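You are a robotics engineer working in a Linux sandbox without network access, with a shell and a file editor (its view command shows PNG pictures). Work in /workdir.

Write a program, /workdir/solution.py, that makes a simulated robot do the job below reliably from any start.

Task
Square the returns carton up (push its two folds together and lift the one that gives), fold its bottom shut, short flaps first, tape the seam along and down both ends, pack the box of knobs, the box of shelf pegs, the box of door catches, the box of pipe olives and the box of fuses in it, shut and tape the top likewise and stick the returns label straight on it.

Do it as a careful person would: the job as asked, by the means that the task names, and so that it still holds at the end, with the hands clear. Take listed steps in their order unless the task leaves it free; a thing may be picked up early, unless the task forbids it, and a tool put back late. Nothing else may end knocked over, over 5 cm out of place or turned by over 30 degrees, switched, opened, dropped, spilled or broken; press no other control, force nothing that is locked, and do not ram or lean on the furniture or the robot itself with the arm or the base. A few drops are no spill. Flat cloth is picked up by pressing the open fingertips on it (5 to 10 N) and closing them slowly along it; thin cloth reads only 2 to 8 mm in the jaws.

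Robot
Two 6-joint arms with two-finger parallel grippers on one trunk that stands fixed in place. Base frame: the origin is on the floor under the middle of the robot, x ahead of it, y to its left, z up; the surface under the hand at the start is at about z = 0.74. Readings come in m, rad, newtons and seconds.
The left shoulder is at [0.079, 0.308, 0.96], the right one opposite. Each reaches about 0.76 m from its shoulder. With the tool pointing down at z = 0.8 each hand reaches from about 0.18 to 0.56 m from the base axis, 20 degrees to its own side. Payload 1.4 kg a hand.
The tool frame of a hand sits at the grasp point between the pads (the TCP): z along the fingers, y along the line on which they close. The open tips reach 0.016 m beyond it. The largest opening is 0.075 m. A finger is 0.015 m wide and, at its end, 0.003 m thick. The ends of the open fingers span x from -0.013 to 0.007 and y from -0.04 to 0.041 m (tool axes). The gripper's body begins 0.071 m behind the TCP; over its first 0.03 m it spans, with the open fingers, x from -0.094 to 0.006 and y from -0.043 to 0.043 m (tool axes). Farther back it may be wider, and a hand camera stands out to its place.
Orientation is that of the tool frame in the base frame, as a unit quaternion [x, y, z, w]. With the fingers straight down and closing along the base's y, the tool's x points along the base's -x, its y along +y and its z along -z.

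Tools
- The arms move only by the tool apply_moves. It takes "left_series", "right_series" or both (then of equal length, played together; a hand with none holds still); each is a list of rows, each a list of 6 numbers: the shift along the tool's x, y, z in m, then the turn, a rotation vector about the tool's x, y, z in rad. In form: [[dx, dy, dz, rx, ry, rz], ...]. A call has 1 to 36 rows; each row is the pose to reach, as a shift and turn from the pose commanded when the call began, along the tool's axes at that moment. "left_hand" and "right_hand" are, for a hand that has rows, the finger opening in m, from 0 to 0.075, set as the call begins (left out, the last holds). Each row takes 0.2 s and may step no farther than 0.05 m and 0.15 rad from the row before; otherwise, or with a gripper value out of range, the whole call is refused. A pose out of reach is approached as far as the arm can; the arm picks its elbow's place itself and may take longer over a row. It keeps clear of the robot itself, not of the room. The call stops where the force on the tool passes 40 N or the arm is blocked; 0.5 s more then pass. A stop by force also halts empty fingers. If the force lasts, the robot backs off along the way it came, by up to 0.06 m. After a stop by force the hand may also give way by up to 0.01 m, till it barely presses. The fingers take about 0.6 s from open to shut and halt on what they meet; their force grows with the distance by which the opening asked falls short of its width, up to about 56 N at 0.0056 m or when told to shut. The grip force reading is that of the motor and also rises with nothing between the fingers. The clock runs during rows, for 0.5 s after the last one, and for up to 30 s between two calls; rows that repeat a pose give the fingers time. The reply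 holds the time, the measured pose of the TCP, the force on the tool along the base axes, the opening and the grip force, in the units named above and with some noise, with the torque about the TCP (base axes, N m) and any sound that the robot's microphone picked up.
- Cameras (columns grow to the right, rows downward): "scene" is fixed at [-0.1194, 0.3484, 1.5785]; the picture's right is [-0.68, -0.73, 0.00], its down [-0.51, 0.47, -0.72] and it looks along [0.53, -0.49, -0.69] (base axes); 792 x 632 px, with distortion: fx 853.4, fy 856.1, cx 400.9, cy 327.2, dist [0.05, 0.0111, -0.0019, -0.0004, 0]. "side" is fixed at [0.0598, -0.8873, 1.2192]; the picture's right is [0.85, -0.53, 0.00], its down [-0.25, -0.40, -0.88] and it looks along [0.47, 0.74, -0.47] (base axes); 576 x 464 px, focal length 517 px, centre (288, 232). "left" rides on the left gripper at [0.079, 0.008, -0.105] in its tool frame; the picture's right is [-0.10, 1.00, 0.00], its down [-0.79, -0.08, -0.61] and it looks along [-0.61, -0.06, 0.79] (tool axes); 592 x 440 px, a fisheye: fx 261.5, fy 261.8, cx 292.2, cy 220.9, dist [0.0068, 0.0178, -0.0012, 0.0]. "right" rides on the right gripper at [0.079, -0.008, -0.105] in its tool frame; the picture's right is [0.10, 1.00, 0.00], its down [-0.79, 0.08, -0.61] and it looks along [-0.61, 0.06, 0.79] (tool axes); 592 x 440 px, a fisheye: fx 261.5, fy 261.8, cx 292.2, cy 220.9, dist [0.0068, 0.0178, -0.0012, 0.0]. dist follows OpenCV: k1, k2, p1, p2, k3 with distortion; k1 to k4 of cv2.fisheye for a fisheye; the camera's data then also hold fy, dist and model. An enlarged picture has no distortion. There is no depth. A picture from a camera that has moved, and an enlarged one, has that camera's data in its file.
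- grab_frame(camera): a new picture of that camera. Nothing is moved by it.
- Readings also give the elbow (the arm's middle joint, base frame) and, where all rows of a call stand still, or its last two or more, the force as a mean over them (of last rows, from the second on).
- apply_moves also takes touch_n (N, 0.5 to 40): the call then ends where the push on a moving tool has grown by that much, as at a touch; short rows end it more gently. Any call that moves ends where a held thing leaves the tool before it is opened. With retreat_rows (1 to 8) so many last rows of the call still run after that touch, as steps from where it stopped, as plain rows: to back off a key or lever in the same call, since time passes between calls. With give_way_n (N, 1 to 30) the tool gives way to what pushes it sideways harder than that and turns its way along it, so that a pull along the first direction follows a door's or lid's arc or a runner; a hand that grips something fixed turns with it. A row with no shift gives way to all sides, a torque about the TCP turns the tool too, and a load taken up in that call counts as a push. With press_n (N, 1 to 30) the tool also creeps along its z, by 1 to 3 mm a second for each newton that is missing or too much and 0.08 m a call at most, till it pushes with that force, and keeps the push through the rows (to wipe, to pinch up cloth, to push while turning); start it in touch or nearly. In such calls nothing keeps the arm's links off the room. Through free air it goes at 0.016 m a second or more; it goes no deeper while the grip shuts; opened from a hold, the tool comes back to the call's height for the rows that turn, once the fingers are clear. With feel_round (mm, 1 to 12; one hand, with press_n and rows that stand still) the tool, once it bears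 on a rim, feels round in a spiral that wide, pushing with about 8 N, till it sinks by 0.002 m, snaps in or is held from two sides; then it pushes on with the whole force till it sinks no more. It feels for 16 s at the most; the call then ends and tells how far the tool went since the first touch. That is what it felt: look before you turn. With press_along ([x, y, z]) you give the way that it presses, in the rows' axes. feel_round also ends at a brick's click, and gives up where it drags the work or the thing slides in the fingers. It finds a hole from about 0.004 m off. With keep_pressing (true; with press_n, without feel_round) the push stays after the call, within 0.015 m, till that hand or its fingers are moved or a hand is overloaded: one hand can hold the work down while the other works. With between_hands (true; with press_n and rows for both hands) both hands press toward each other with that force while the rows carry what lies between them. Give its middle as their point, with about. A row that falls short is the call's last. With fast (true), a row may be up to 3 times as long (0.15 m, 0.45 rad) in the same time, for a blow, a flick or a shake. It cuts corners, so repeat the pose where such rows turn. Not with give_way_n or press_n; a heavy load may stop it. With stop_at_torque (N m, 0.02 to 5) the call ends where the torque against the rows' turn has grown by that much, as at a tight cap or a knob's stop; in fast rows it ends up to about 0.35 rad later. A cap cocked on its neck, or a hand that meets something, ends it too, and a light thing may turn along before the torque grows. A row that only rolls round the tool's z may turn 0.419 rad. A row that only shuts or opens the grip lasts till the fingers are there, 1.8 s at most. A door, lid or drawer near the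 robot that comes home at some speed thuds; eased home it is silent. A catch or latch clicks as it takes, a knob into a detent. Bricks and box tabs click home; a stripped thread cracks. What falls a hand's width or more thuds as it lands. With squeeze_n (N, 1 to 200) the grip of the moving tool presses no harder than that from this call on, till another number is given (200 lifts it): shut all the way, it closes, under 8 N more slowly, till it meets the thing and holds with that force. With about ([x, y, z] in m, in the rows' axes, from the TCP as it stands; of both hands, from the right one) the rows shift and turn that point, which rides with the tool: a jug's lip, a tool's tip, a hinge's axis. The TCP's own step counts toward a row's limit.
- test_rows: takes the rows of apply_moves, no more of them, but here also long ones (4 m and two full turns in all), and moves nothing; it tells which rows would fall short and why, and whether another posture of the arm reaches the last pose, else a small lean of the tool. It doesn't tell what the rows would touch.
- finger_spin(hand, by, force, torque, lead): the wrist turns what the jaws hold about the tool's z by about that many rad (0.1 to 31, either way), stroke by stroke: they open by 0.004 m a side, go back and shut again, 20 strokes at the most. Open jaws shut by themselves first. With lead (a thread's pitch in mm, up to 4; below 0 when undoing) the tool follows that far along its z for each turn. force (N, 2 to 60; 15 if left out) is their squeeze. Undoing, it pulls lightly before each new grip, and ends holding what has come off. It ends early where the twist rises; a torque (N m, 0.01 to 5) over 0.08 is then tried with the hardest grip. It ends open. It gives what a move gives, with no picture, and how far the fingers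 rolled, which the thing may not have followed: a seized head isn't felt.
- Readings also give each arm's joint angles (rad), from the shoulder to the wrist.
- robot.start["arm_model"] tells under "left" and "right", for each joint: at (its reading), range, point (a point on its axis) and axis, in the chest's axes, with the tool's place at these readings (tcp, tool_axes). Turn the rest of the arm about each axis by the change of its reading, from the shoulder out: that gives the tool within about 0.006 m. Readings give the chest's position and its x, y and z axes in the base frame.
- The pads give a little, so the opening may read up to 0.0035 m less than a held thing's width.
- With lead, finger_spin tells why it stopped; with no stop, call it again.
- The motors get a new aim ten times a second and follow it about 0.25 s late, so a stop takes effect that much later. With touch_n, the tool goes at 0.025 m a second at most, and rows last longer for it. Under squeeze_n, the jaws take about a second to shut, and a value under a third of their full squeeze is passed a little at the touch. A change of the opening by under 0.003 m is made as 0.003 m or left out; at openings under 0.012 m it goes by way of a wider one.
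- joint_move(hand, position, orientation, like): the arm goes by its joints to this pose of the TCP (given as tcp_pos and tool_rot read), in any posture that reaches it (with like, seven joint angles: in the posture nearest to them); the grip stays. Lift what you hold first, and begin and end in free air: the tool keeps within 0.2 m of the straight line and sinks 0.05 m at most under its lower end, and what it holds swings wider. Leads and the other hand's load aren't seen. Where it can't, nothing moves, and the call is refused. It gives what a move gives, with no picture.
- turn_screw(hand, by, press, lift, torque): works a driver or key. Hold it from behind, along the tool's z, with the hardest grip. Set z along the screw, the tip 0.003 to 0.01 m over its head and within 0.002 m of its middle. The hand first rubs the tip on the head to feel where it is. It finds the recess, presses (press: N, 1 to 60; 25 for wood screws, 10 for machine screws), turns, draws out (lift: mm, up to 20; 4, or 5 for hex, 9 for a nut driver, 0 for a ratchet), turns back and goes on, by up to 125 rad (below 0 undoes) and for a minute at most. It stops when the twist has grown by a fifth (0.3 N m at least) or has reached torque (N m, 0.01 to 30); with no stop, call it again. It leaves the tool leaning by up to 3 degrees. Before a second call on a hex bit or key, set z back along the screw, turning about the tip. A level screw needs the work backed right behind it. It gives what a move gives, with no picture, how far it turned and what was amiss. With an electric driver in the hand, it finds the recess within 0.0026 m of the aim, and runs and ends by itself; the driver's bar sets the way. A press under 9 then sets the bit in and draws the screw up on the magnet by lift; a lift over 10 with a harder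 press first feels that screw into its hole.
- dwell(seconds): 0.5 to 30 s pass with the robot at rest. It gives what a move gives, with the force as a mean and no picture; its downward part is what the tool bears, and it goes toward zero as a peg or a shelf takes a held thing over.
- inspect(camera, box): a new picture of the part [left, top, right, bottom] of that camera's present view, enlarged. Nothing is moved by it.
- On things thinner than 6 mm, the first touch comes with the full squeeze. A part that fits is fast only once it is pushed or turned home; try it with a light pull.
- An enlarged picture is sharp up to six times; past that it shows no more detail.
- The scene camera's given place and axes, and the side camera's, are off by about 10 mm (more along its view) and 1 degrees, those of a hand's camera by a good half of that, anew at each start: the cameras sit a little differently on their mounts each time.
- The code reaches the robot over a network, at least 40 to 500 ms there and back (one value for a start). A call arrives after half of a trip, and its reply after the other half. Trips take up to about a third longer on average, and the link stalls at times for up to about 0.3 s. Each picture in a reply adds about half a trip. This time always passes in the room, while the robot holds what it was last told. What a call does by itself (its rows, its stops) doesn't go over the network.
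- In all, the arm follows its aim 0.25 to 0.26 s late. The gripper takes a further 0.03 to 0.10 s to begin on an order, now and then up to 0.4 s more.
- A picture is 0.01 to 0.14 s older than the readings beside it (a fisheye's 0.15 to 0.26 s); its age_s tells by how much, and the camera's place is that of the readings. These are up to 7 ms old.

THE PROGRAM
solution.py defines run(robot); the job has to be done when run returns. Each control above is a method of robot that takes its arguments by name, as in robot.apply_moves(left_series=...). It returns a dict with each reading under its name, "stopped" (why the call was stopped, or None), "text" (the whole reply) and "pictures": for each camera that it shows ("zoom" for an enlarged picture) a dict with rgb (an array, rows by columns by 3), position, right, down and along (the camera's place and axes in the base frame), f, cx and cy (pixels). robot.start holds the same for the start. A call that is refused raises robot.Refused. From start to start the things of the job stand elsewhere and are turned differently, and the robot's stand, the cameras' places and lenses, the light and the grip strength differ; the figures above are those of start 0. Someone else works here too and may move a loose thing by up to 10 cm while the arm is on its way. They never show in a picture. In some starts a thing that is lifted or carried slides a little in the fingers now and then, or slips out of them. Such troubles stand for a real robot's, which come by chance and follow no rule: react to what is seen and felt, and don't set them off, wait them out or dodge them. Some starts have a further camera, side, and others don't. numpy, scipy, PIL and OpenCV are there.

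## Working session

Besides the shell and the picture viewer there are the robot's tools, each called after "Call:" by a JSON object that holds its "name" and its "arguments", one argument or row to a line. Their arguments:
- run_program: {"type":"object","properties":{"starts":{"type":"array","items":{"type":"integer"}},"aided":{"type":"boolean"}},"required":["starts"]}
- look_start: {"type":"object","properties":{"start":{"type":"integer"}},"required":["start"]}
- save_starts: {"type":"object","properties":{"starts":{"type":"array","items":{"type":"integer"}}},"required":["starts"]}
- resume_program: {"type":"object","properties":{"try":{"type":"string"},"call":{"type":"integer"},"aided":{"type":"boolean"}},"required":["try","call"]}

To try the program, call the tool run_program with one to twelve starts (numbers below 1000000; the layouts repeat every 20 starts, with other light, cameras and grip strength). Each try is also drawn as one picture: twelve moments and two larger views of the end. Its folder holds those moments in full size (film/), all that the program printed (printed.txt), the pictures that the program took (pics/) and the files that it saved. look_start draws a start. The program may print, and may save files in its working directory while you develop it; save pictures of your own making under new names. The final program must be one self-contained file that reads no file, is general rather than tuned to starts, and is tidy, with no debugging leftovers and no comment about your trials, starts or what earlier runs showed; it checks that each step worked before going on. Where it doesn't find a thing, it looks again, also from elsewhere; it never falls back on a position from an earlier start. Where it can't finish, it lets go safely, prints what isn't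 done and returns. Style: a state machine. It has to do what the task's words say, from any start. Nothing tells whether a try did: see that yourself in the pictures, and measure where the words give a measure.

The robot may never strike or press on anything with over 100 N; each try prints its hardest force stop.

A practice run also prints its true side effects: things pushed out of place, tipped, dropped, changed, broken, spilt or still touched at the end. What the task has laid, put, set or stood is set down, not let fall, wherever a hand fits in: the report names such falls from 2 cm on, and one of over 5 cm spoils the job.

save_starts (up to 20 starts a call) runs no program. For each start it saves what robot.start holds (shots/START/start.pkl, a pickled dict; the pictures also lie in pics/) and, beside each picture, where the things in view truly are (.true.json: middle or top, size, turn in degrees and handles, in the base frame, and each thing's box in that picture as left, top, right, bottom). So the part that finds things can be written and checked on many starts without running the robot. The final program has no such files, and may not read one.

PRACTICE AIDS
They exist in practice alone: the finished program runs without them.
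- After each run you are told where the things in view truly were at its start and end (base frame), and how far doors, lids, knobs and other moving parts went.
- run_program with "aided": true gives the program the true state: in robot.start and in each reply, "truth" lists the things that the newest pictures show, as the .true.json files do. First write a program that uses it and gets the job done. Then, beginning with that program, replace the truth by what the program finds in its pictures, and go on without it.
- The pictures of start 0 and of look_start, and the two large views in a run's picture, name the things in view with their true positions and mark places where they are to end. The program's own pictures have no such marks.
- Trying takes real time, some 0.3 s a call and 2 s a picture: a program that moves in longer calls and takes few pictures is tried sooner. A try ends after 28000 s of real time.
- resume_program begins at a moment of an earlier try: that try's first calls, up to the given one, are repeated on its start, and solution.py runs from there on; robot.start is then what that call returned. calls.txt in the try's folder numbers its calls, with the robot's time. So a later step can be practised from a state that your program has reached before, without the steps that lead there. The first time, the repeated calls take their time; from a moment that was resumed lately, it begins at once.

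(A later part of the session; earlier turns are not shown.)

Call:
{"name": "run_program", "arguments": {
  "starts": [5,16,28,10,33,36],
  "aided": true
}}

```text
start 5: the program crashed; ended at 592 s after 458 calls; force stops 0; side effects: none; picture: runs/093_start5/film.png
truly, at the start (base frame, m): returns carton middle [0.425, -0.195, 0.742], turned -90.0 degrees; box of knobs middle [0.269, 0.078, 0.758], turned -95.0 degrees; returns carton inside top [0.38, -0.195, 0.828], turned -90.0 degrees; box of shelf pegs middle [0.381, 0.075, 0.755], turned -163.0 degrees; box of door catches middle [0.388, 0.18, 0.757], turned 10.0 degrees; box of pipe olives middle [0.635, -0.014, 0.756], turned 130.0 degrees; box of fuses middle [0.55, -0.007, 0.754], turned 2.0 degrees; returns label middle [0.53, 0.105, 0.815], turned -90.0 degrees; returns carton left bottom flap middle [0.335, -0.16, 0.749], turned to 0.0 degrees (shut 90.0, open 0.0); returns carton front bottom flap middle [0.331, -0.195, 0.742], turned to 0.0 degrees (shut 90.0, open 0.0); returns carton left wall middle [0.425, -0.16, 0.749], turned to 2.0 degrees (shut 90.0, open 0.0); returns carton back bottom flap middle [0.331, -0.365, 0.752], turned to 0.0 degrees (shut 90.0, open 0.0); returns carton right bottom flap middle [0.335, -0.4, 0.745], turned to -0.0 degrees (shut 90.0, open 0.0); returns carton back wall middle [0.425, -0.365, 0.752], turned to 178.0 degrees (shut 90.0, open 0.0); returns carton left top flap middle [0.515, -0.16, 0.749], turned to 0.0 degrees (shut 90.0, open 0.0); returns carton front top flap middle [0.519, -0.195, 0.742], turned to 0.0 degrees (shut 90.0, open 0.0)
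truly, at the end (base frame, m): returns carton middle [0.425, -0.194, 0.742], turned -90.0 degrees; box of knobs middle [0.269, 0.078, 0.758], turned -95.0 degrees; returns carton inside top [0.381, -0.195, 0.829], turned -90.0 degrees; box of shelf pegs middle [0.381, 0.075, 0.755], turned -163.0 degrees; box of door catches middle [0.388, 0.18, 0.757], turned 10.0 degrees; box of pipe olives middle [0.635, -0.014, 0.756], turned 130.0 degrees; box of fuses middle [0.55, -0.007, 0.754], turned 2.0 degrees; returns label middle [0.53, 0.105, 0.815], turned -90.0 degrees; red tape gun middle [0.605, -0.614, 0.769], turned -77.0 degrees; returns carton right top flap middle [0.514, -0.4, 0.744], turned to -0.1 degrees (shut 90.0, open 0.0); returns carton back top flap middle [0.518, -0.365, 0.751], turned to 0.5 degrees (shut 90.0, open 0.0); returns carton right wall middle [0.424, -0.4, 0.744], turned to 2.0 degrees (shut 90.0, open 0.0); label feeder middle [0.556, 0.105, 0.777], turned -90.0 degrees; returns carton back wall middle [0.424, -0.364, 0.751], turned to 178.0 degrees (shut 90.0, open 0.0); returns carton right bottom flap middle [0.334, -0.399, 0.744], turned to 0.0 degrees (shut 90.0, open 0.0); returns carton back bottom flap middle [0.331, -0.364, 0.751], turned to 0.0 degrees (shut 90.0, open 0.0)
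truly, parts that move: returns carton left bottom flap turns from 90 (shut) to 0 (open) degrees: 0 at the start, 0 to 0 on the way, 0 at the end; returns carton front bottom flap turns from 90 (shut) to 0 (open) degrees: 0 at the start, 0 to 0 on the way, 0 at the end; returns carton left wall turns from 90 (shut) to 0 (open) degrees: 2 at the start, 2 to 2 on the way, 2 at the end; returns carton back bottom flap turns from 90 (shut) to 0 (open) degrees: 0 at the start, 0 to 0 on the way, 0 at the end; returns carton right bottom flap turns from 90 (shut) to 0 (open) degrees: -0 at the start, -0 to -0 on the way, 0 at the end; returns carton back wall turns from 90 (shut) to 0 (open) degrees: 178 at the start, 178 to 178 on the way, 178 at the end; returns carton left top flap turns from 90 (shut) to 0 (open) degrees: 0 at the start, 0 to 0 on the way, 0 at the end; returns carton front top flap turns from 90 (shut) to 0 (open) degrees: 0 at the start, 0 to 0 on the way, 0 at the end
While backing off: stopped in row 5 (right hand): the arm was blocked.
While backing off: stopped in row 10 (right hand): the arm was blocked.
While backing off: stopped in row 7 (right hand): the arm was blocked.
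While backing off: stopped in row 5 (right hand): the arm was blocked.
Traceback (most recent call last):
  File "solution.py", line 3748, in run
    try: (EXPERIMENT or Job.run)(job)
         ~~~~~~~~~~~~~~~~~~~~~~~^^^^^
  File "solution.py", line 3772, in EXPERIMENT
    self.stow_gun()
    ~~~~~~~~~~~~~^^
  File "solution.py", line 3126, in stow_gun
    self.shift_gun(places, -0.6 * far)
    ~~~~~~~~~~~~~~^^^^^^^^^^^^^^^^^^^^
  File "solution.py", line 3017, in shift_gun
    self.grasp("right", GUN, grips[i, 0], HANDLE_OPENING, squeeze=18 if dragged else None)
    ~~~~~~~~~~^^^^^^^^^^^^^^^^^^^^^^^^^^^^^^^^^^^^^^^^^^^^^^^^^^^^^^^^^^^^^^^^^^^^^^^^^^^^
  File "solution.py", line 1811, in grasp
    raise Moved(f"the {name} isn't where it was thought to be")
<run_path>.Moved: the tape gun isn't where it was thought to be

start 16: the program crashed; ended at 503 s after 682 calls; force stops 0; side effects: none; picture: runs/093_start16/film.png
truly, at the start (base frame, m): returns carton middle [0.515, -0.216, 0.742], turned -103.0 degrees; box of knobs middle [0.422, 0.018, 0.758], turned -36.0 degrees; returns carton inside top [0.472, -0.206, 0.828], turned -103.0 degrees; box of shelf pegs middle [0.294, 0.18, 0.755], turned 54.0 degrees; box of door catches middle [0.384, 0.164, 0.757], turned 68.0 degrees; box of pipe olives middle [0.327, 0.005, 0.756], turned 114.0 degrees; box of fuses middle [0.588, -0.029, 0.754], turned -154.0 degrees; returns label middle [0.578, 0.118, 0.815], turned -76.0 degrees; returns carton left bottom flap middle [0.436, -0.161, 0.749], turned to 0.0 degrees (shut 90.0, open 0.0); returns carton front bottom flap middle [0.424, -0.195, 0.742], turned to 0.0 degrees (shut 90.0, open 0.0); returns carton back bottom flap middle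 [0.386, -0.36, 0.752], turned to 0.0 degrees (shut 90.0, open 0.0); returns carton left wall middle [0.523, -0.182, 0.749], turned to 2.0 degrees (shut 90.0, open 0.0); returns carton right bottom flap middle [0.381, -0.395, 0.745], turned to -0.0 degrees (shut 90.0, open 0.0); returns carton back wall middle [0.477, -0.381, 0.752], turned to 178.0 degrees (shut 90.0, open 0.0); returns carton right wall middle [0.469, -0.416, 0.745], turned to 2.0 degrees (shut 90.0, open 0.0); returns carton left top flap middle [0.611, -0.202, 0.749], turned to 0.0 degrees (shut 90.0, open 0.0)
truly, at the end (base frame, m): returns carton middle [0.515, -0.216, 0.742], turned -103.0 degrees; box of knobs middle [0.422, 0.018, 0.758], turned -36.0 degrees; returns carton inside top [0.472, -0.206, 0.828], turned -103.0 degrees; box of shelf pegs middle [0.294, 0.18, 0.755], turned 54.0 degrees; box of door catches middle [0.384, 0.164, 0.757], turned 68.0 degrees; box of pipe olives middle [0.327, 0.005, 0.756], turned 114.0 degrees; box of fuses middle [0.588, -0.029, 0.754], turned -154.0 degrees; returns label middle [0.578, 0.118, 0.815], turned -76.0 degrees; red tape gun middle [0.385, -0.722, 0.789], turned -36.0 degrees; returns carton right wall middle [0.469, -0.416, 0.745], turned to 2.0 degrees (shut 90.0, open 0.0); returns carton right top flap middle [0.557, -0.436, 0.745], turned to -0.0 degrees (shut 90.0, open 0.0); label feeder middle [0.603, 0.124, 0.777], turned -76.0 degrees; returns carton right bottom flap middle [0.381, -0.395, 0.745], turned to -0.0 degrees (shut 90.0, open 0.0); returns carton back wall middle [0.477, -0.381, 0.752], turned to 178.0 degrees (shut 90.0, open 0.0); returns carton back top flap middle [0.568, -0.403, 0.752], turned to 0.0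 degrees (shut 90.0, open 0.0); returns carton back bottom flap middle [0.386, -0.36, 0.752], turned to 0.0 degrees (shut 90.0, open 0.0)
truly, parts that move: returns carton left bottom flap turns from 90 (shut) to 0 (open) degrees: 0 at the start, 0 to 0 on the way, 0 at the end; returns carton front bottom flap turns from 90 (shut) to 0 (open) degrees: 0 at the start, 0 to 0 on the way, 0 at the end; returns carton back bottom flap turns from 90 (shut) to 0 (open) degrees: 0 at the start, 0 to 0 on the way, 0 at the end; returns carton left wall turns from 90 (shut) to 0 (open) degrees: 2 at the start, 2 to 2 on the way, 2 at the end; returns carton right bottom flap turns from 90 (shut) to 0 (open) degrees: -0 at the start, -0 to -0 on the way, -0 at the end; returns carton back wall turns from 90 (shut) to 0 (open) degrees: 178 at the start, 178 to 178 on the way, 178 at the end; returns carton right wall turns from 90 (shut) to 0 (open) degrees: 2 at the start, 2 to 2 on the way, 2 at the end; returns carton left top flap turns from 90 (shut) to 0 (open) degrees: 0 at the start, 0 to 0 on the way, 0 at the end
While backing off: stopped in row 7 (right hand): the arm was blocked.
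While backing off: the tape gun can't be found.
Traceback (most recent call last):
  File "solution.py", line 3748, in run
    try: (EXPERIMENT or Job.run)(job)
         ~~~~~~~~~~~~~~~~~~~~~~~^^^^^
  File "solution.py", line 3772, in EXPERIMENT
    self.stow_gun()
    ~~~~~~~~~~~~~^^
  File "solution.py", line 3126, in stow_gun
    self.shift_gun(places, -0.6 * far)
    ~~~~~~~~~~~~~~^^^^^^^^^^^^^^^^^^^^
  File "solution.py", line 3017, in shift_gun
    self.grasp("right", GUN, grips[i, 0], HANDLE_OPENING, squeeze=18 if dragged else None)
    ~~~~~~~~~~^^^^^^^^^^^^^^^^^^^^^^^^^^^^^^^^^^^^^^^^^^^^^^^^^^^^^^^^^^^^^^^^^^^^^^^^^^^^
  File "solution.py", line 1810, in grasp
    if not self.confirm(name, hand) or arm.linkage.inverse(over(place(), vec(0.04, 0)))[1].min() < 0:
           ~~~~~~~~~~~~^^^^^^^^^^^^
  File "solution.py", line 1799, in confirm
    self.find(name)
    ~~~~~~~~~^^^^^^
  File "solution.py", line 2287, in find
    super().find(name)
    ~~~~~~~~~~~~^^^^^^
  File "solution.py", line 1788, in find
    raise Trouble(f"the {name} can't be found")
<run_path>.Trouble: the tape gun can't be found

start 28: the program crashed; ended at 671 s after 613 calls; force stops 0; side effects: none; picture: runs/093_start28/film.png
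truly, at the start (base frame, m): returns carton middle [0.531, -0.146, 0.742], turned -89.0 degrees; box of knobs middle [0.345, -0.139, 0.758], turned -49.0 degrees; returns carton inside top [0.486, -0.146, 0.828], turned -89.0 degrees; box of shelf pegs middle [0.346, 0.013, 0.755], turned -14.0 degrees; box of door catches middle [0.372, 0.133, 0.757], turned 95.0 degrees; box of pipe olives middle [0.453, 0.036, 0.756], turned -56.0 degrees; box of fuses middle [0.475, 0.164, 0.754], turned 127.0 degrees; returns label middle [0.621, 0.092, 0.815], turned -123.0 degrees; returns carton left bottom flap middle [0.441, -0.112, 0.749], turned to 0.0 degrees (shut 90.0, open 0.0); returns carton front bottom flap middle [0.437, -0.147, 0.742], turned to 0.0 degrees (shut 90.0, open 0.0); returns carton back bottom flap middle [0.439, -0.317, 0.752], turned to 0.0 degrees (shut 90.0, open 0.0); returns carton left wall middle [0.531, -0.111, 0.749], turned to 2.0 degrees (shut 90.0, open 0.0); returns carton right bottom flap middle [0.443, -0.352, 0.745], turned to -0.0 degrees (shut 90.0, open 0.0); label feeder middle [0.643, 0.078, 0.777], turned -123.0 degrees; returns carton back wall middle [0.533, -0.316, 0.752], turned to 178.0 degrees (shut 90.0, open 0.0); returns carton right wall middle [0.533, -0.351, 0.745], turned to 2.0 degrees (shut 90.0, open 0.0)
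truly, at the end (base frame, m): returns carton middle [0.531, -0.146, 0.742], turned -89.0 degrees; box of knobs middle [0.345, -0.139, 0.758], turned -49.0 degrees; returns carton inside top [0.486, -0.146, 0.828], turned -89.0 degrees; box of shelf pegs middle [0.346, 0.013, 0.755], turned -14.0 degrees; box of door catches middle [0.372, 0.133, 0.757], turned 95.0 degrees; box of pipe olives middle [0.453, 0.036, 0.756], turned -56.0 degrees; box of fuses middle [0.475, 0.164, 0.754], turned 127.0 degrees; returns label middle [0.621, 0.092, 0.815], turned -123.0 degrees; red tape gun middle [0.435, -0.733, 0.767], turned 139.0 degrees; returns carton right wall middle [0.533, -0.351, 0.745], turned to 2.0 degrees (shut 90.0, open 0.0); returns carton right bottom flap middle [0.443, -0.352, 0.745], turned to -0.0 degrees (shut 90.0, open 0.0); returns carton right top flap middle [0.623, -0.35, 0.745], turned to -0.0 degrees (shut 90.0, open 0.0); returns carton back wall middle [0.533, -0.316, 0.752], turned to 178.0 degrees (shut 90.0, open 0.0); returns carton back bottom flap middle [0.439, -0.317, 0.752], turned to 0.0 degrees (shut 90.0, open 0.0); returns carton back top flap middle [0.627, -0.315, 0.752], turned to 0.0 degrees (shut 90.0, open 0.0); label feeder middle [0.643, 0.078, 0.777], turned -123.0 degrees
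truly, parts that move: returns carton left bottom flap turns from 90 (shut) to 0 (open) degrees: 0 at the start, 0 to 0 on the way, 0 at the end; returns carton front bottom flap turns from 90 (shut) to 0 (open) degrees: 0 at the start, 0 to 0 on the way, 0 at the end; returns carton back bottom flap turns from 90 (shut) to 0 (open) degrees: 0 at the start, 0 to 0 on the way, 0 at the end; returns carton left wall turns from 90 (shut) to 0 (open) degrees: 2 at the start, 2 to 2 on the way, 2 at the end; returns carton right bottom flap turns from 90 (shut) to 0 (open) degrees: -0 at the start, -0 to -0 on the way, -0 at the end; returns carton back wall turns from 90 (shut) to 0 (open) degrees: 178 at the start, 178 to 178 on the way, 178 at the end; returns carton right wall turns from 90 (shut) to 0 (open) degrees: 2 at the start, 2 to 2 on the way, 2 at the end; returns carton right top flap turns from 90 (shut) to 0 (open) degrees: -0 at the start, -0 to -0 on the way, -0 at the end
Traceback (most recent call last):
  File "solution.py", line 3748, in run
    try: (EXPERIMENT or Job.run)(job)
         ~~~~~~~~~~~~~~~~~~~~~~~^^^^^
  File "solution.py", line 3772, in EXPERIMENT
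    self.stow_gun()
    ~~~~~~~~~~~~~^^
  File "solution.py", line 3123, in stow_gun
    self.turn_gun()
    ~~~~~~~~~~~~~^^
  File "solution.py", line 3073, in turn_gun
    self.grasp("right", GUN, grip, HANDLE_OPENING, squeeze=SWINGING)
    ~~~~~~~~~~^^^^^^^^^^^^^^^^^^^^^^^^^^^^^^^^^^^^^^^^^^^^^^^^^^^^^^
  File "solution.py", line 1810, in grasp
    if not self.confirm(name, hand) or arm.linkage.inverse(over(place(), vec(0.04, 0)))[1].min() < 0:
           ~~~~~~~~~~~~^^^^^^^^^^^^
  File "solution.py", line 1799, in confirm
    self.find(name)
    ~~~~~~~~~^^^^^^
  File "solution.py", line 2287, in find
    super().find(name)
    ~~~~~~~~~~~~^^^^^^
  File "solution.py", line 1788, in find
    raise Trouble(f"the {name} can't be found")
<run_path>.Trouble: the tape gun can't be found

start 10: the program crashed; ended at 679 s after 625 calls; force stops 0; side effects: none; picture: runs/093_start10/film.png
truly, at the start (base frame, m): returns carton middle [0.425, -0.195, 0.742], turned -90.0 degrees; box of knobs middle [0.285, 0.142, 0.758], turned -66.0 degrees; returns carton inside top [0.38, -0.195, 0.828], turned -90.0 degrees; box of shelf pegs middle [0.41, 0.079, 0.755], turned -4.0 degrees; box of door catches middle [0.398, 0.206, 0.757], turned 108.0 degrees; box of pipe olives middle [0.445, -0.005, 0.756], turned -5.0 degrees; box of fuses middle [0.608, -0.047, 0.754], turned 23.0 degrees; returns label middle [0.53, 0.105, 0.815], turned -90.0 degrees; returns carton front bottom flap middle [0.331, -0.195, 0.742], turned to 0.0 degrees (shut 90.0, open 0.0); returns carton left bottom flap middle [0.335, -0.16, 0.749], turned to 0.0 degrees (shut 90.0, open 0.0); returns carton left wall middle [0.425, -0.16, 0.749], turned to 2.0 degrees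 (shut 90.0, open 0.0); returns carton back bottom flap middle [0.331, -0.365, 0.752], turned to 0.0 degrees (shut 90.0, open 0.0); returns carton back wall middle [0.425, -0.365, 0.752], turned to 178.0 degrees (shut 90.0, open 0.0); returns carton right bottom flap middle [0.335, -0.4, 0.745], turned to -0.0 degrees (shut 90.0, open 0.0); returns carton front top flap middle [0.519, -0.195, 0.742], turned to 0.0 degrees (shut 90.0, open 0.0); returns carton left top flap middle [0.515, -0.16, 0.749], turned to 0.0 degrees (shut 90.0, open 0.0)
truly, at the end (base frame, m): returns carton middle [0.425, -0.195, 0.742], turned -90.0 degrees; box of knobs middle [0.285, 0.142, 0.758], turned -66.0 degrees; returns carton inside top [0.38, -0.195, 0.828], turned -90.0 degrees; box of shelf pegs middle [0.41, 0.079, 0.755], turned -4.0 degrees; box of door catches middle [0.398, 0.206, 0.757], turned 108.0 degrees; box of pipe olives middle [0.445, -0.005, 0.756], turned -5.0 degrees; box of fuses middle [0.608, -0.047, 0.754], turned 23.0 degrees; returns label middle [0.53, 0.105, 0.815], turned -90.0 degrees; label feeder middle [0.556, 0.105, 0.777], turned -90.0 degrees; red tape gun middle [0.415, -0.57, 0.767], turned -169.0 degrees; returns carton right top flap middle [0.515, -0.4, 0.745], turned to -0.0 degrees (shut 90.0, open 0.0); returns carton back top flap middle [0.519, -0.365, 0.752], turned to 0.0 degrees (shut 90.0, open 0.0); returns carton left top flap middle [0.515, -0.16, 0.749], turned to 0.0 degrees (shut 90.0, open 0.0); returns carton right wall middle [0.425, -0.4, 0.745], turned to 2.0 degrees (shut 90.0, open 0.0); returns carton back wall middle [0.425, -0.365, 0.752], turned to 178.0 degrees (shut 90.0, open 0.0); returns carton left wall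 middle [0.425, -0.16, 0.749], turned to 2.0 degrees (shut 90.0, open 0.0)
truly, parts that move: returns carton front bottom flap turns from 90 (shut) to 0 (open) degrees: 0 at the start, 0 to 0 on the way, 0 at the end; returns carton left bottom flap turns from 90 (shut) to 0 (open) degrees: 0 at the start, 0 to 0 on the way, 0 at the end; returns carton left wall turns from 90 (shut) to 0 (open) degrees: 2 at the start, 2 to 2 on the way, 2 at the end; returns carton back bottom flap turns from 90 (shut) to 0 (open) degrees: 0 at the start, 0 to 0 on the way, 0 at the end; returns carton back wall turns from 90 (shut) to 0 (open) degrees: 178 at the start, 178 to 178 on the way, 178 at the end; returns carton right bottom flap turns from 90 (shut) to 0 (open) degrees: -0 at the start, -0 to -0 on the way, -0 at the end; returns carton front top flap turns from 90 (shut) to 0 (open) degrees: 0 at the start, 0 to 0 on the way, 0 at the end; returns carton left top flap turns from 90 (shut) to 0 (open) degrees: 0 at the start, 0 to 0 on the way, 0 at the end
While backing off: the tape gun has slipped in the right hand.
While backing off: the tape gun has slipped in the right hand.
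While backing off: the tape gun has slipped in the right hand.
Traceback (most recent call last):
  File "solution.py", line 3748, in run
    try: (EXPERIMENT or Job.run)(job)
         ~~~~~~~~~~~~~~~~~~~~~~~^^^^^
  File "solution.py", line 3772, in EXPERIMENT
    self.stow_gun()
    ~~~~~~~~~~~~~^^
  File "solution.py", line 3123, in stow_gun
    self.turn_gun()
    ~~~~~~~~~~~~~^^
  File "solution.py", line 3073, in turn_gun
    self.grasp("right", GUN, grip, HANDLE_OPENING, squeeze=SWINGING)
    ~~~~~~~~~~^^^^^^^^^^^^^^^^^^^^^^^^^^^^^^^^^^^^^^^^^^^^^^^^^^^^^^
  File "solution.py", line 1810, in grasp
    if not self.confirm(name, hand) or arm.linkage.inverse(over(place(), vec(0.04, 0)))[1].min() < 0:
           ~~~~~~~~~~~~^^^^^^^^^^^^
  File "solution.py", line 1799, in confirm
    self.find(name)
    ~~~~~~~~~^^^^^^
  File "solution.py", line 2287, in find
    super().find(name)
    ~~~~~~~~~~~~^^^^^^
  File "solution.py", line 1788, in find
    raise Trouble(f"the {name} can't be found")
<run_path>.Trouble: the tape gun can't be found

start 33: the program crashed; ended at 798 s after 579 calls; force stops 0; side effects: none; picture: runs/093_start33/film.png
truly, at the start (base frame, m): returns carton middle [0.362, -0.171, 0.742], turned -79.0 degrees; box of knobs middle [0.525, 0.057, 0.758], turned -89.0 degrees; returns carton inside top [0.318, -0.18, 0.828], turned -79.0 degrees; box of shelf pegs middle [0.335, 0.051, 0.755], turned 55.0 degrees; box of door catches middle [0.417, 0.268, 0.757], turned 106.0 degrees; box of pipe olives middle [0.443, 0.054, 0.756], turned -95.0 degrees; box of fuses middle [0.616, 0.065, 0.754], turned -147.0 degrees; returns label middle [0.536, 0.209, 0.815], turned -112.0 degrees; returns carton left bottom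 flap middle [0.267, -0.154, 0.749], turned to 0.0 degrees (shut 90.0, open 0.0); returns carton front bottom flap middle [0.27, -0.189, 0.742], turned to 0.0 degrees (shut 90.0, open 0.0); returns carton left wall middle [0.355, -0.136, 0.749], turned to 2.0 degrees (shut 90.0, open 0.0); returns carton back bottom flap middle [0.304, -0.356, 0.752], turned to 0.0 degrees (shut 90.0, open 0.0); returns carton left top flap middle [0.443, -0.118, 0.749], turned to 0.0 degrees (shut 90.0, open 0.0); returns carton back wall middle [0.396, -0.337, 0.752], turned to 178.0 degrees (shut 90.0, open 0.0); returns carton front top flap middle [0.454, -0.152, 0.742], turned to 0.0 degrees (shut 90.0, open 0.0); returns carton right bottom flap middle [0.314, -0.389, 0.745], turned to -0.0 degrees (shut 90.0, open 0.0)
truly, at the end (base frame, m): returns carton middle [0.362, -0.157, 0.742], turned -80.0 degrees; box of knobs middle [0.525, 0.057, 0.758], turned -89.0 degrees; returns carton inside top [0.318, -0.164, 0.828], turned -80.0 degrees; box of shelf pegs middle [0.335, 0.051, 0.755], turned 55.0 degrees; box of door catches middle [0.417, 0.268, 0.757], turned 106.0 degrees; box of pipe olives middle [0.443, 0.054, 0.756], turned -95.0 degrees; box of fuses middle [0.616, 0.065, 0.754], turned -147.0 degrees; returns label middle [0.536, 0.209, 0.815], turned -112.0 degrees; red tape gun middle [0.429, -0.593, 0.789], turned -76.0 degrees; label feeder middle [0.56, 0.199, 0.777], turned -112.0 degrees; returns carton left top flap middle [0.444, -0.106, 0.749], turned to 0.0 degrees (shut 90.0, open 0.0); returns carton left wall middle [0.355, -0.122, 0.749], turned to 2.0 degrees (shut 90.0, open 0.0); returns carton right top flap middle [0.486, -0.342, 0.745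], turned to -0.0 degrees (shut 90.0, open 0.0); returns carton right wall middle [0.398, -0.359, 0.745], turned to 2.0 degrees (shut 90.0, open 0.0); returns carton front top flap middle [0.454, -0.14, 0.742], turned to 0.0 degrees (shut 90.0, open 0.0); returns carton left bottom flap middle [0.267, -0.138, 0.749], turned to 0.0 degrees (shut 90.0, open 0.0)
truly, parts that move: returns carton left bottom flap turns from 90 (shut) to 0 (open) degrees: 0 at the start, 0 to 0 on the way, 0 at the end; returns carton front bottom flap turns from 90 (shut) to 0 (open) degrees: 0 at the start, 0 to 0 on the way, 0 at the end; returns carton left wall turns from 90 (shut) to 0 (open) degrees: 2 at the start, 2 to 2 on the way, 2 at the end; returns carton back bottom flap turns from 90 (shut) to 0 (open) degrees: 0 at the start, 0 to 0 on the way, 0 at the end; returns carton left top flap turns from 90 (shut) to 0 (open) degrees: 0 at the start, 0 to 0 on the way, 0 at the end; returns carton back wall turns from 90 (shut) to 0 (open) degrees: 178 at the start, 178 to 178 on the way, 178 at the end; returns carton front top flap turns from 90 (shut) to 0 (open) degrees: 0 at the start, 0 to 0 on the way, 0 at the end; returns carton right bottom flap turns from 90 (shut) to 0 (open) degrees: -0 at the start, -0 to -0 on the way, -0 at the end
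While backing off: stopped in row 8 (right hand): the arm was blocked.
While backing off: the tape gun can't be found.
Traceback (most recent call last):
  File "solution.py", line 3748, in run
    try: (EXPERIMENT or Job.run)(job)
         ~~~~~~~~~~~~~~~~~~~~~~~^^^^^
  File "solution.py", line 3772, in EXPERIMENT
    self.stow_gun()
    ~~~~~~~~~~~~~^^
  File "solution.py", line 3126, in stow_gun
    self.shift_gun(places, -0.6 * far)
    ~~~~~~~~~~~~~~^^^^^^^^^^^^^^^^^^^^
  File "solution.py", line 3017, in shift_gun
    self.grasp("right", GUN, grips[i, 0], HANDLE_OPENING, squeeze=18 if dragged else None)
    ~~~~~~~~~~^^^^^^^^^^^^^^^^^^^^^^^^^^^^^^^^^^^^^^^^^^^^^^^^^^^^^^^^^^^^^^^^^^^^^^^^^^^^
  File "solution.py", line 1810, in grasp
    if not self.confirm(name, hand) or arm.linkage.inverse(over(place(), vec(0.04, 0)))[1].min() < 0:
           ~~~~~~~~~~~~^^^^^^^^^^^^
  File "solution.py", line 1799, in confirm
    self.find(name)
    ~~~~~~~~~^^^^^^
  File "solution.py", line 2287, in find
    super().find(name)
    ~~~~~~~~~~~~^^^^^^
  File "solution.py", line 1788, in find
    raise Trouble(f"the {name} can't be found")
<run_path>.Trouble: the tape gun can't be found

start 36: the program crashed; ended at 600 s after 486 calls; force stops 0; side effects: rt gun on the floor; picture: runs/093_start36/film.png
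truly, at the start (base frame, m): returns carton middle [0.515, -0.216, 0.742], turned -103.0 degrees; box of knobs middle [0.422, 0.018, 0.758], turned -36.0 degrees; returns carton inside top [0.472, -0.206, 0.828], turned -103.0 degrees; box of shelf pegs middle [0.294, 0.18, 0.755], turned 54.0 degrees; box of door catches middle [0.384, 0.164, 0.757], turned 68.0 degrees; box of pipe olives middle [0.327, 0.005, 0.756], turned 114.0 degrees; box of fuses middle [0.588, -0.029, 0.754], turned -154.0 degrees; returns label middle [0.578, 0.118, 0.815], turned -76.0 degrees; returns carton front bottom flap middle [0.424, -0.195, 0.742], turned to 0.0 degrees (shut 90.0, open 0.0); returns carton left bottom flap middle [0.436, -0.161, 0.749], turned to 0.0 degrees (shut 90.0, open 0.0); returns carton back bottom flap middle [0.386, -0.36, 0.752], turned to 0.0 degrees (shut 90.0, open 0.0); returns carton right bottom flap middle [0.381, -0.395, 0.745], turned to -0.0 degrees (shut 90.0, open 0.0); returns carton left wall middle [0.523, -0.182, 0.749], turned to 2.0 degrees (shut 90.0, open 0.0); returns carton back wall middle [0.477, -0.381, 0.752], turned to 178.0 degrees (shut 90.0, open 0.0); returns carton right wall middle [0.469, -0.416, 0.745], turned to 2.0 degrees (shut 90.0, open 0.0); returns carton left top flap middle [0.611, -0.202, 0.749], turned to 0.0 degrees (shut 90.0, open 0.0)
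truly, at the end (base frame, m): returns carton middle [0.515, -0.216, 0.742], turned -103.0 degrees; box of knobs middle [0.422, 0.018, 0.758], turned -36.0 degrees; returns carton inside top [0.472, -0.206, 0.828], turned -103.0 degrees; box of shelf pegs middle [0.294, 0.18, 0.755], turned 54.0 degrees; box of door catches middle [0.384, 0.164, 0.757], turned 68.0 degrees; box of pipe olives middle [0.327, 0.005, 0.756], turned 114.0 degrees; box of fuses middle [0.588, -0.029, 0.754], turned -154.0 degrees; returns label middle [0.578, 0.118, 0.815], turned -76.0 degrees; returns carton right wall middle [0.469, -0.416, 0.745], turned to 2.0 degrees (shut 90.0, open 0.0); returns carton right top flap middle [0.557, -0.436, 0.745], turned to -0.0 degrees (shut 90.0, open 0.0); returns carton back wall middle [0.477, -0.381, 0.752], turned to 178.0 degrees (shut 90.0, open 0.0); returns carton right bottom flap middle [0.381, -0.395, 0.745], turned to -0.0 degrees (shut 90.0, open 0.0); returns carton back top flap middle [0.568, -0.403, 0.752], turned to 0.0 degrees (shut 90.0, open 0.0); returns carton back bottom flap middle [0.386, -0.36, 0.752], turned to 0.0 degrees (shut 90.0, open 0.0); label feeder middle [0.603, 0.124, 0.777], turned -76.0 degrees; returns carton front top flap middle [0.607, -0.237, 0.742], turned to 0.0 degrees (shut 90.0, open 0.0)
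truly, parts that move: returns carton front bottom flap turns from 90 (shut) to 0 (open) degrees: 0 at the start, 0 to 0 on the way, 0 at the end; returns carton left bottom flap turns from 90 (shut) to 0 (open) degrees: 0 at the start, 0 to 0 on the way, 0 at the end; returns carton back bottom flap turns from 90 (shut) to 0 (open) degrees: 0 at the start, 0 to 0 on the way, 0 at the end; returns carton right bottom flap turns from 90 (shut) to 0 (open) degrees: -0 at the start, -0 to -0 on the way, -0 at the end; returns carton left wall turns from 90 (shut) to 0 (open) degrees: 2 at the start, 2 to 2 on the way, 2 at the end; returns carton back wall turns from 90 (shut) to 0 (open) degrees: 178 at the start, 178 to 178 on the way, 178 at the end; returns carton right wall turns from 90 (shut) to 0 (open) degrees: 2 at the start, 2 to 2 on the way, 2 at the end; returns carton left top flap turns from 90 (shut) to 0 (open) degrees: 0 at the start, 0 to 0 on the way, 0 at the end
While backing off: the tape gun can't be found.
Traceback (most recent call last):
  File "solution.py", line 3748, in run
    try: (EXPERIMENT or Job.run)(job)
         ~~~~~~~~~~~~~~~~~~~~~~~^^^^^
  File "solution.py", line 3772, in EXPERIMENT
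    self.stow_gun()
    ~~~~~~~~~~~~~^^
  File "solution.py", line 3126, in stow_gun
    self.shift_gun(places, -0.6 * far)
    ~~~~~~~~~~~~~~^^^^^^^^^^^^^^^^^^^^
  File "solution.py", line 3017, in shift_gun
    self.grasp("right", GUN, grips[i, 0], HANDLE_OPENING, squeeze=18 if dragged else None)
    ~~~~~~~~~~^^^^^^^^^^^^^^^^^^^^^^^^^^^^^^^^^^^^^^^^^^^^^^^^^^^^^^^^^^^^^^^^^^^^^^^^^^^^
  File "solution.py", line 1810, in grasp
    if not self.confirm(name, hand) or arm.linkage.inverse(over(place(), vec(0.04, 0)))[1].min() < 0:
           ~~~~~~~~~~~~^^^^^^^^^^^^
  File "solution.py", line 1799, in confirm
    self.find(name)
    ~~~~~~~~~^^^^^^
  File "solution.py", line 2287, in find
    super().find(name)
    ~~~~~~~~~~~~^^^^^^
  File "solution.py", line 1788, in find
    raise Trouble(f"the {name} can't be found")
<run_path>.Trouble: the tape gun can't be found
```

```bash
cd /workdir; for s in 5 16 28 10 33 36; do echo "== $s"; grep -A16 -m1 "turn gun to" runs/093_start$s/trace.txt | grep -v "^ *\^\|File\|raise\|~~~" | cut -c1-170 | tail -11; done
```

```text
== 5
    [53] t=63.9 r p=[351,-649,768] e=[0,0,1] a=0 F=[0,-1,1] w=54
    [54] t=66.8 r p=[351,-648,767] e=[0,0,0] a=0 F=[-1,0,2] w=22/19
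    [55] t=74.2 r p=[229,-575,993] e=[-4,2,-6] a=2 F=[1,-1,-3] w=22/19
    [56] t=81.8 r p=[514,-633,777] e=[-5,-7,-2] a=2 F=[-3,2,-1] w=22/20
    [57] t=82.9 r p=[516,-633,767] e=[-3,-7,3] a=2 q=0.83/0.83 F=[0,-2,0] w=22/20
    [58] t=84.5 r p=[517,-630,766] e=[-2,-5,2] a=1 q=0.84/0.83 F=[0,-1,0] w=54
    [59] t=86.5 r p=[504,-621,827] e=[-2,2,-8] a=1 F=[0,0,-2] w=54
  see confirm tape gun [62] sc+si+ri share 0.32 m 0.32 n 309 0.42/0.26/0.28 p [ 0.422 -0.626  0.771] yaw 168.3 TRUE [0.612, -0.636, 0.769] -12.0 0
    [64] t=91.9 r p=[467,-628,883] e=[-1,2,-5] a=1 F=[4,-3,2] w=54
  see find tape gun [67] sc+si+ri share 0.95 m 0.95 n 94 0.95 p [ 0.61  -0.64   0.766] yaw -11.4 TRUE [0.612, -0.636, 0.769] -12.0 0
  turn gun to [ 0.285 -0.552  0.769] 171.0 [ 0.56  0.   -0.83] [-0.83  0.   -0.56] [ 0.51 -0.63  1.  ] [ 0.92 -0.19 -0.34] [ 0.66 -0.11 -0.74] [ 0.37 -0.06 -0.93] 12 0.06
== 16
  see confirm tape gun [47] sc+si+ri share 0.93 m 0.93 n 184 0.96/0.91 p [ 0.438 -0.63   0.769] yaw 3.7 TRUE [0.436, -0.627, 0.769] 3.0 0
    [48] t=47.2 r p=[332,-648,808] e=[1,0,2] a=0 F=[0,0,0] w=54
    [49] t=48.3 r p=[339,-648,769] e=[0,-1,2] a=0 F=[0,-1,1] w=54
    [50] t=49.3 r p=[339,-647,765] e=[0,0,-2] a=0 F=[-2,3,1] w=54
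    [51] t=52.7 r p=[340,-648,765] e=[1,0,-2] a=0 F=[-2,1,1] w=22/12
    [52] t=54.2 r p=[340,-648,765] e=[1,-1,-5] a=0 F=[0,1,-1] w=22/12
    [53] t=61.4 r p=[227,-532,994] e=[-2,1,-5] a=1 F=[1,0,-3] w=22/12
    [54] t=69.4 r p=[569,-708,912] e=[62,-91,133] a=34 F=[0,0,2] w=45 | stopped: stopped in row 31 (right hand): the arm was blocked; the commanded pose is now the measur
!!! TROUBLE stopped in row 31 (right hand): the arm was blocked 22, in send
    self.check(reply, postures)
<run_path>.Blocked: stopped in row 31 (right hand): the arm was blocked
== 28
    [48] t=62.6 r p=[447,-566,765] e=[0,1,-2] a=0 F=[0,-1,1] w=22/11
    [49] t=64.4 r p=[447,-566,765] e=[1,1,-5] a=0 F=[-1,0,-1] w=22/11
    [50] t=72.4 r p=[271,-494,996] e=[0,0,0] a=0 F=[1,0,-4] w=22/11
    [51] t=73.4 r p=[271,-494,996] e=[0,0,-3] a=1 F=[2,-1,-4] w=22/11
    [52] t=80.4 r p=[545,-556,776] e=[-10,0,-3] a=2 F=[-6,2,-1] w=22/11
    [53] t=81.6 r p=[548,-557,764] e=[-7,-1,0] a=2 q=0.84/0.83 F=[-6,2,1] w=22/11
    [54] t=84.0 r p=[547,-559,765] e=[-8,-3,1] a=2 q=0.84/0.83 F=[0,0,0] w=54
    [55] t=85.8 r p=[539,-553,825] e=[-2,0,-10] a=1 F=[0,1,-1] w=54
  see confirm tape gun [57] sc+ri share 0.54 m 0.54 n 170 0.49/0.57 p [ 0.457 -0.552  0.768] yaw 166.2 TRUE [0.463, -0.525, 0.767] 167.0 176
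    [59] t=90.5 r p=[493,-583,873] e=[-1,2,-6] a=1 F=[2,-2,0] w=54
  see find tape gun: nothing
== 10
  see confirm tape gun [56] sc+si+ri share 0.81 m 0.81 n 199 0.95/0.60/0.78 p [ 0.451 -0.618  0.767] yaw 10.4 TRUE [0.449, -0.616, 0.769] 10.0 0
    [57] t=67.0 r p=[346,-648,807] e=[-1,1,1] a=0 F=[-2,1,1] w=54
    [58] t=68.3 r p=[355,-647,769] e=[0,1,2] a=0 F=[0,-1,0] w=54
    [59] t=69.4 r p=[352,-646,765] e=[-2,1,-2] a=0 F=[-2,1,1] w=54
    [60] t=70.5 r p=[357,-648,767] e=[2,0,0] a=0 F=[-1,2,0] w=54
    [61] t=74.3 r p=[357,-648,767] e=[2,-1,0] a=0 F=[0,2,0] w=22/10
    [62] t=76.0 r p=[357,-648,768] e=[2,-1,-2] a=0 F=[-2,0,-2] w=22/10
    [63] t=80.5 r p=[447,-642,1015] e=[217,-2,16] a=4 F=[0,0,0] w=0 | stopped: stopped in row 18 (right hand): the held thing left the tool; the commanded pose is now the
!!! TROUBLE stopped in row 18 (right hand): the held thing left the tool nd
    self.check(reply, postures)
<run_path>.Slipped: stopped in row 18 (right hand): the held thing left the tool
== 33
  see confirm tape gun [47] sc+ri share 0.95 m 0.95 n 169 0.95/0.94 p [ 0.524 -0.606  0.766] yaw -9.2 TRUE [0.531, -0.603, 0.769] -9.0 0
    [48] t=74.8 r p=[416,-600,807] e=[0,0,1] a=0 F=[-1,1,2] w=54
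    [49] t=76.4 r p=[423,-601,768] e=[-1,1,1] a=0 F=[0,0,1] w=54
    [50] t=80.5 r p=[422,-599,764] e=[-2,3,-3] a=1 F=[-1,0,1] w=22/15
    [51] t=82.5 r p=[422,-600,764] e=[-2,2,-5] a=1 F=[0,0,-2] w=22/15
    [52] t=90.6 r p=[303,-571,997] e=[-2,-1,-2] a=1 F=[0,-1,-4] w=22/16
    [53] t=98.5 r p=[684,-590,922] e=[93,-74,143] a=38 q=0.83/0.87 F=[-2,2,-1] w=34 | stopped: stopped in row 31 (right hand): the arm was blocked; the commanded pose is 
!!! TROUBLE stopped in row 31 (right hand): the arm was blocked 22, in send
    self.check(reply, postures)
<run_path>.Blocked: stopped in row 31 (right hand): the arm was blocked

== 36
  see confirm tape gun [45] sc+ri share 0.77 m 0.77 n 162 0.93/0.56 p [ 0.431 -0.632  0.768] yaw 2.6 TRUE [0.436, -0.627, 0.769] 3.0 0
    [46] t=59.0 r p=[324,-648,807] e=[1,0,0] a=0 F=[0,0,1] w=54
    [47] t=60.4 r p=[332,-648,769] e=[0,0,2] a=0 F=[0,-1,1] w=54
    [48] t=64.0 r p=[331,-647,766] e=[0,1,-1] a=0 F=[-1,1,0] w=22/16
    [49] t=65.8 r p=[331,-647,765] e=[0,1,-5] a=0 F=[0,0,-1] w=22/16
    [50] t=69.0 r p=[383,-658,862] e=[160,-126,-137] a=24 F=[1,0,0] w=0 | stopped: stopped in row 7 (right hand): the held thing left the tool; the commanded pose is now 
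!!! TROUBLE stopped in row 7 (right hand): the held thing left the tool end
    self.check(reply, postures)
<run_path>.Slipped: stopped in row 7 (right hand): the held thing left the tool

    [53] t=72.0 l p=[371,211,954] e=[0,0,0] a=0 F=[0,0,1] w=75 r p=[380,-661,889] e=[6,-6,6] a=2 F=[-1,2,-1] w=0
```

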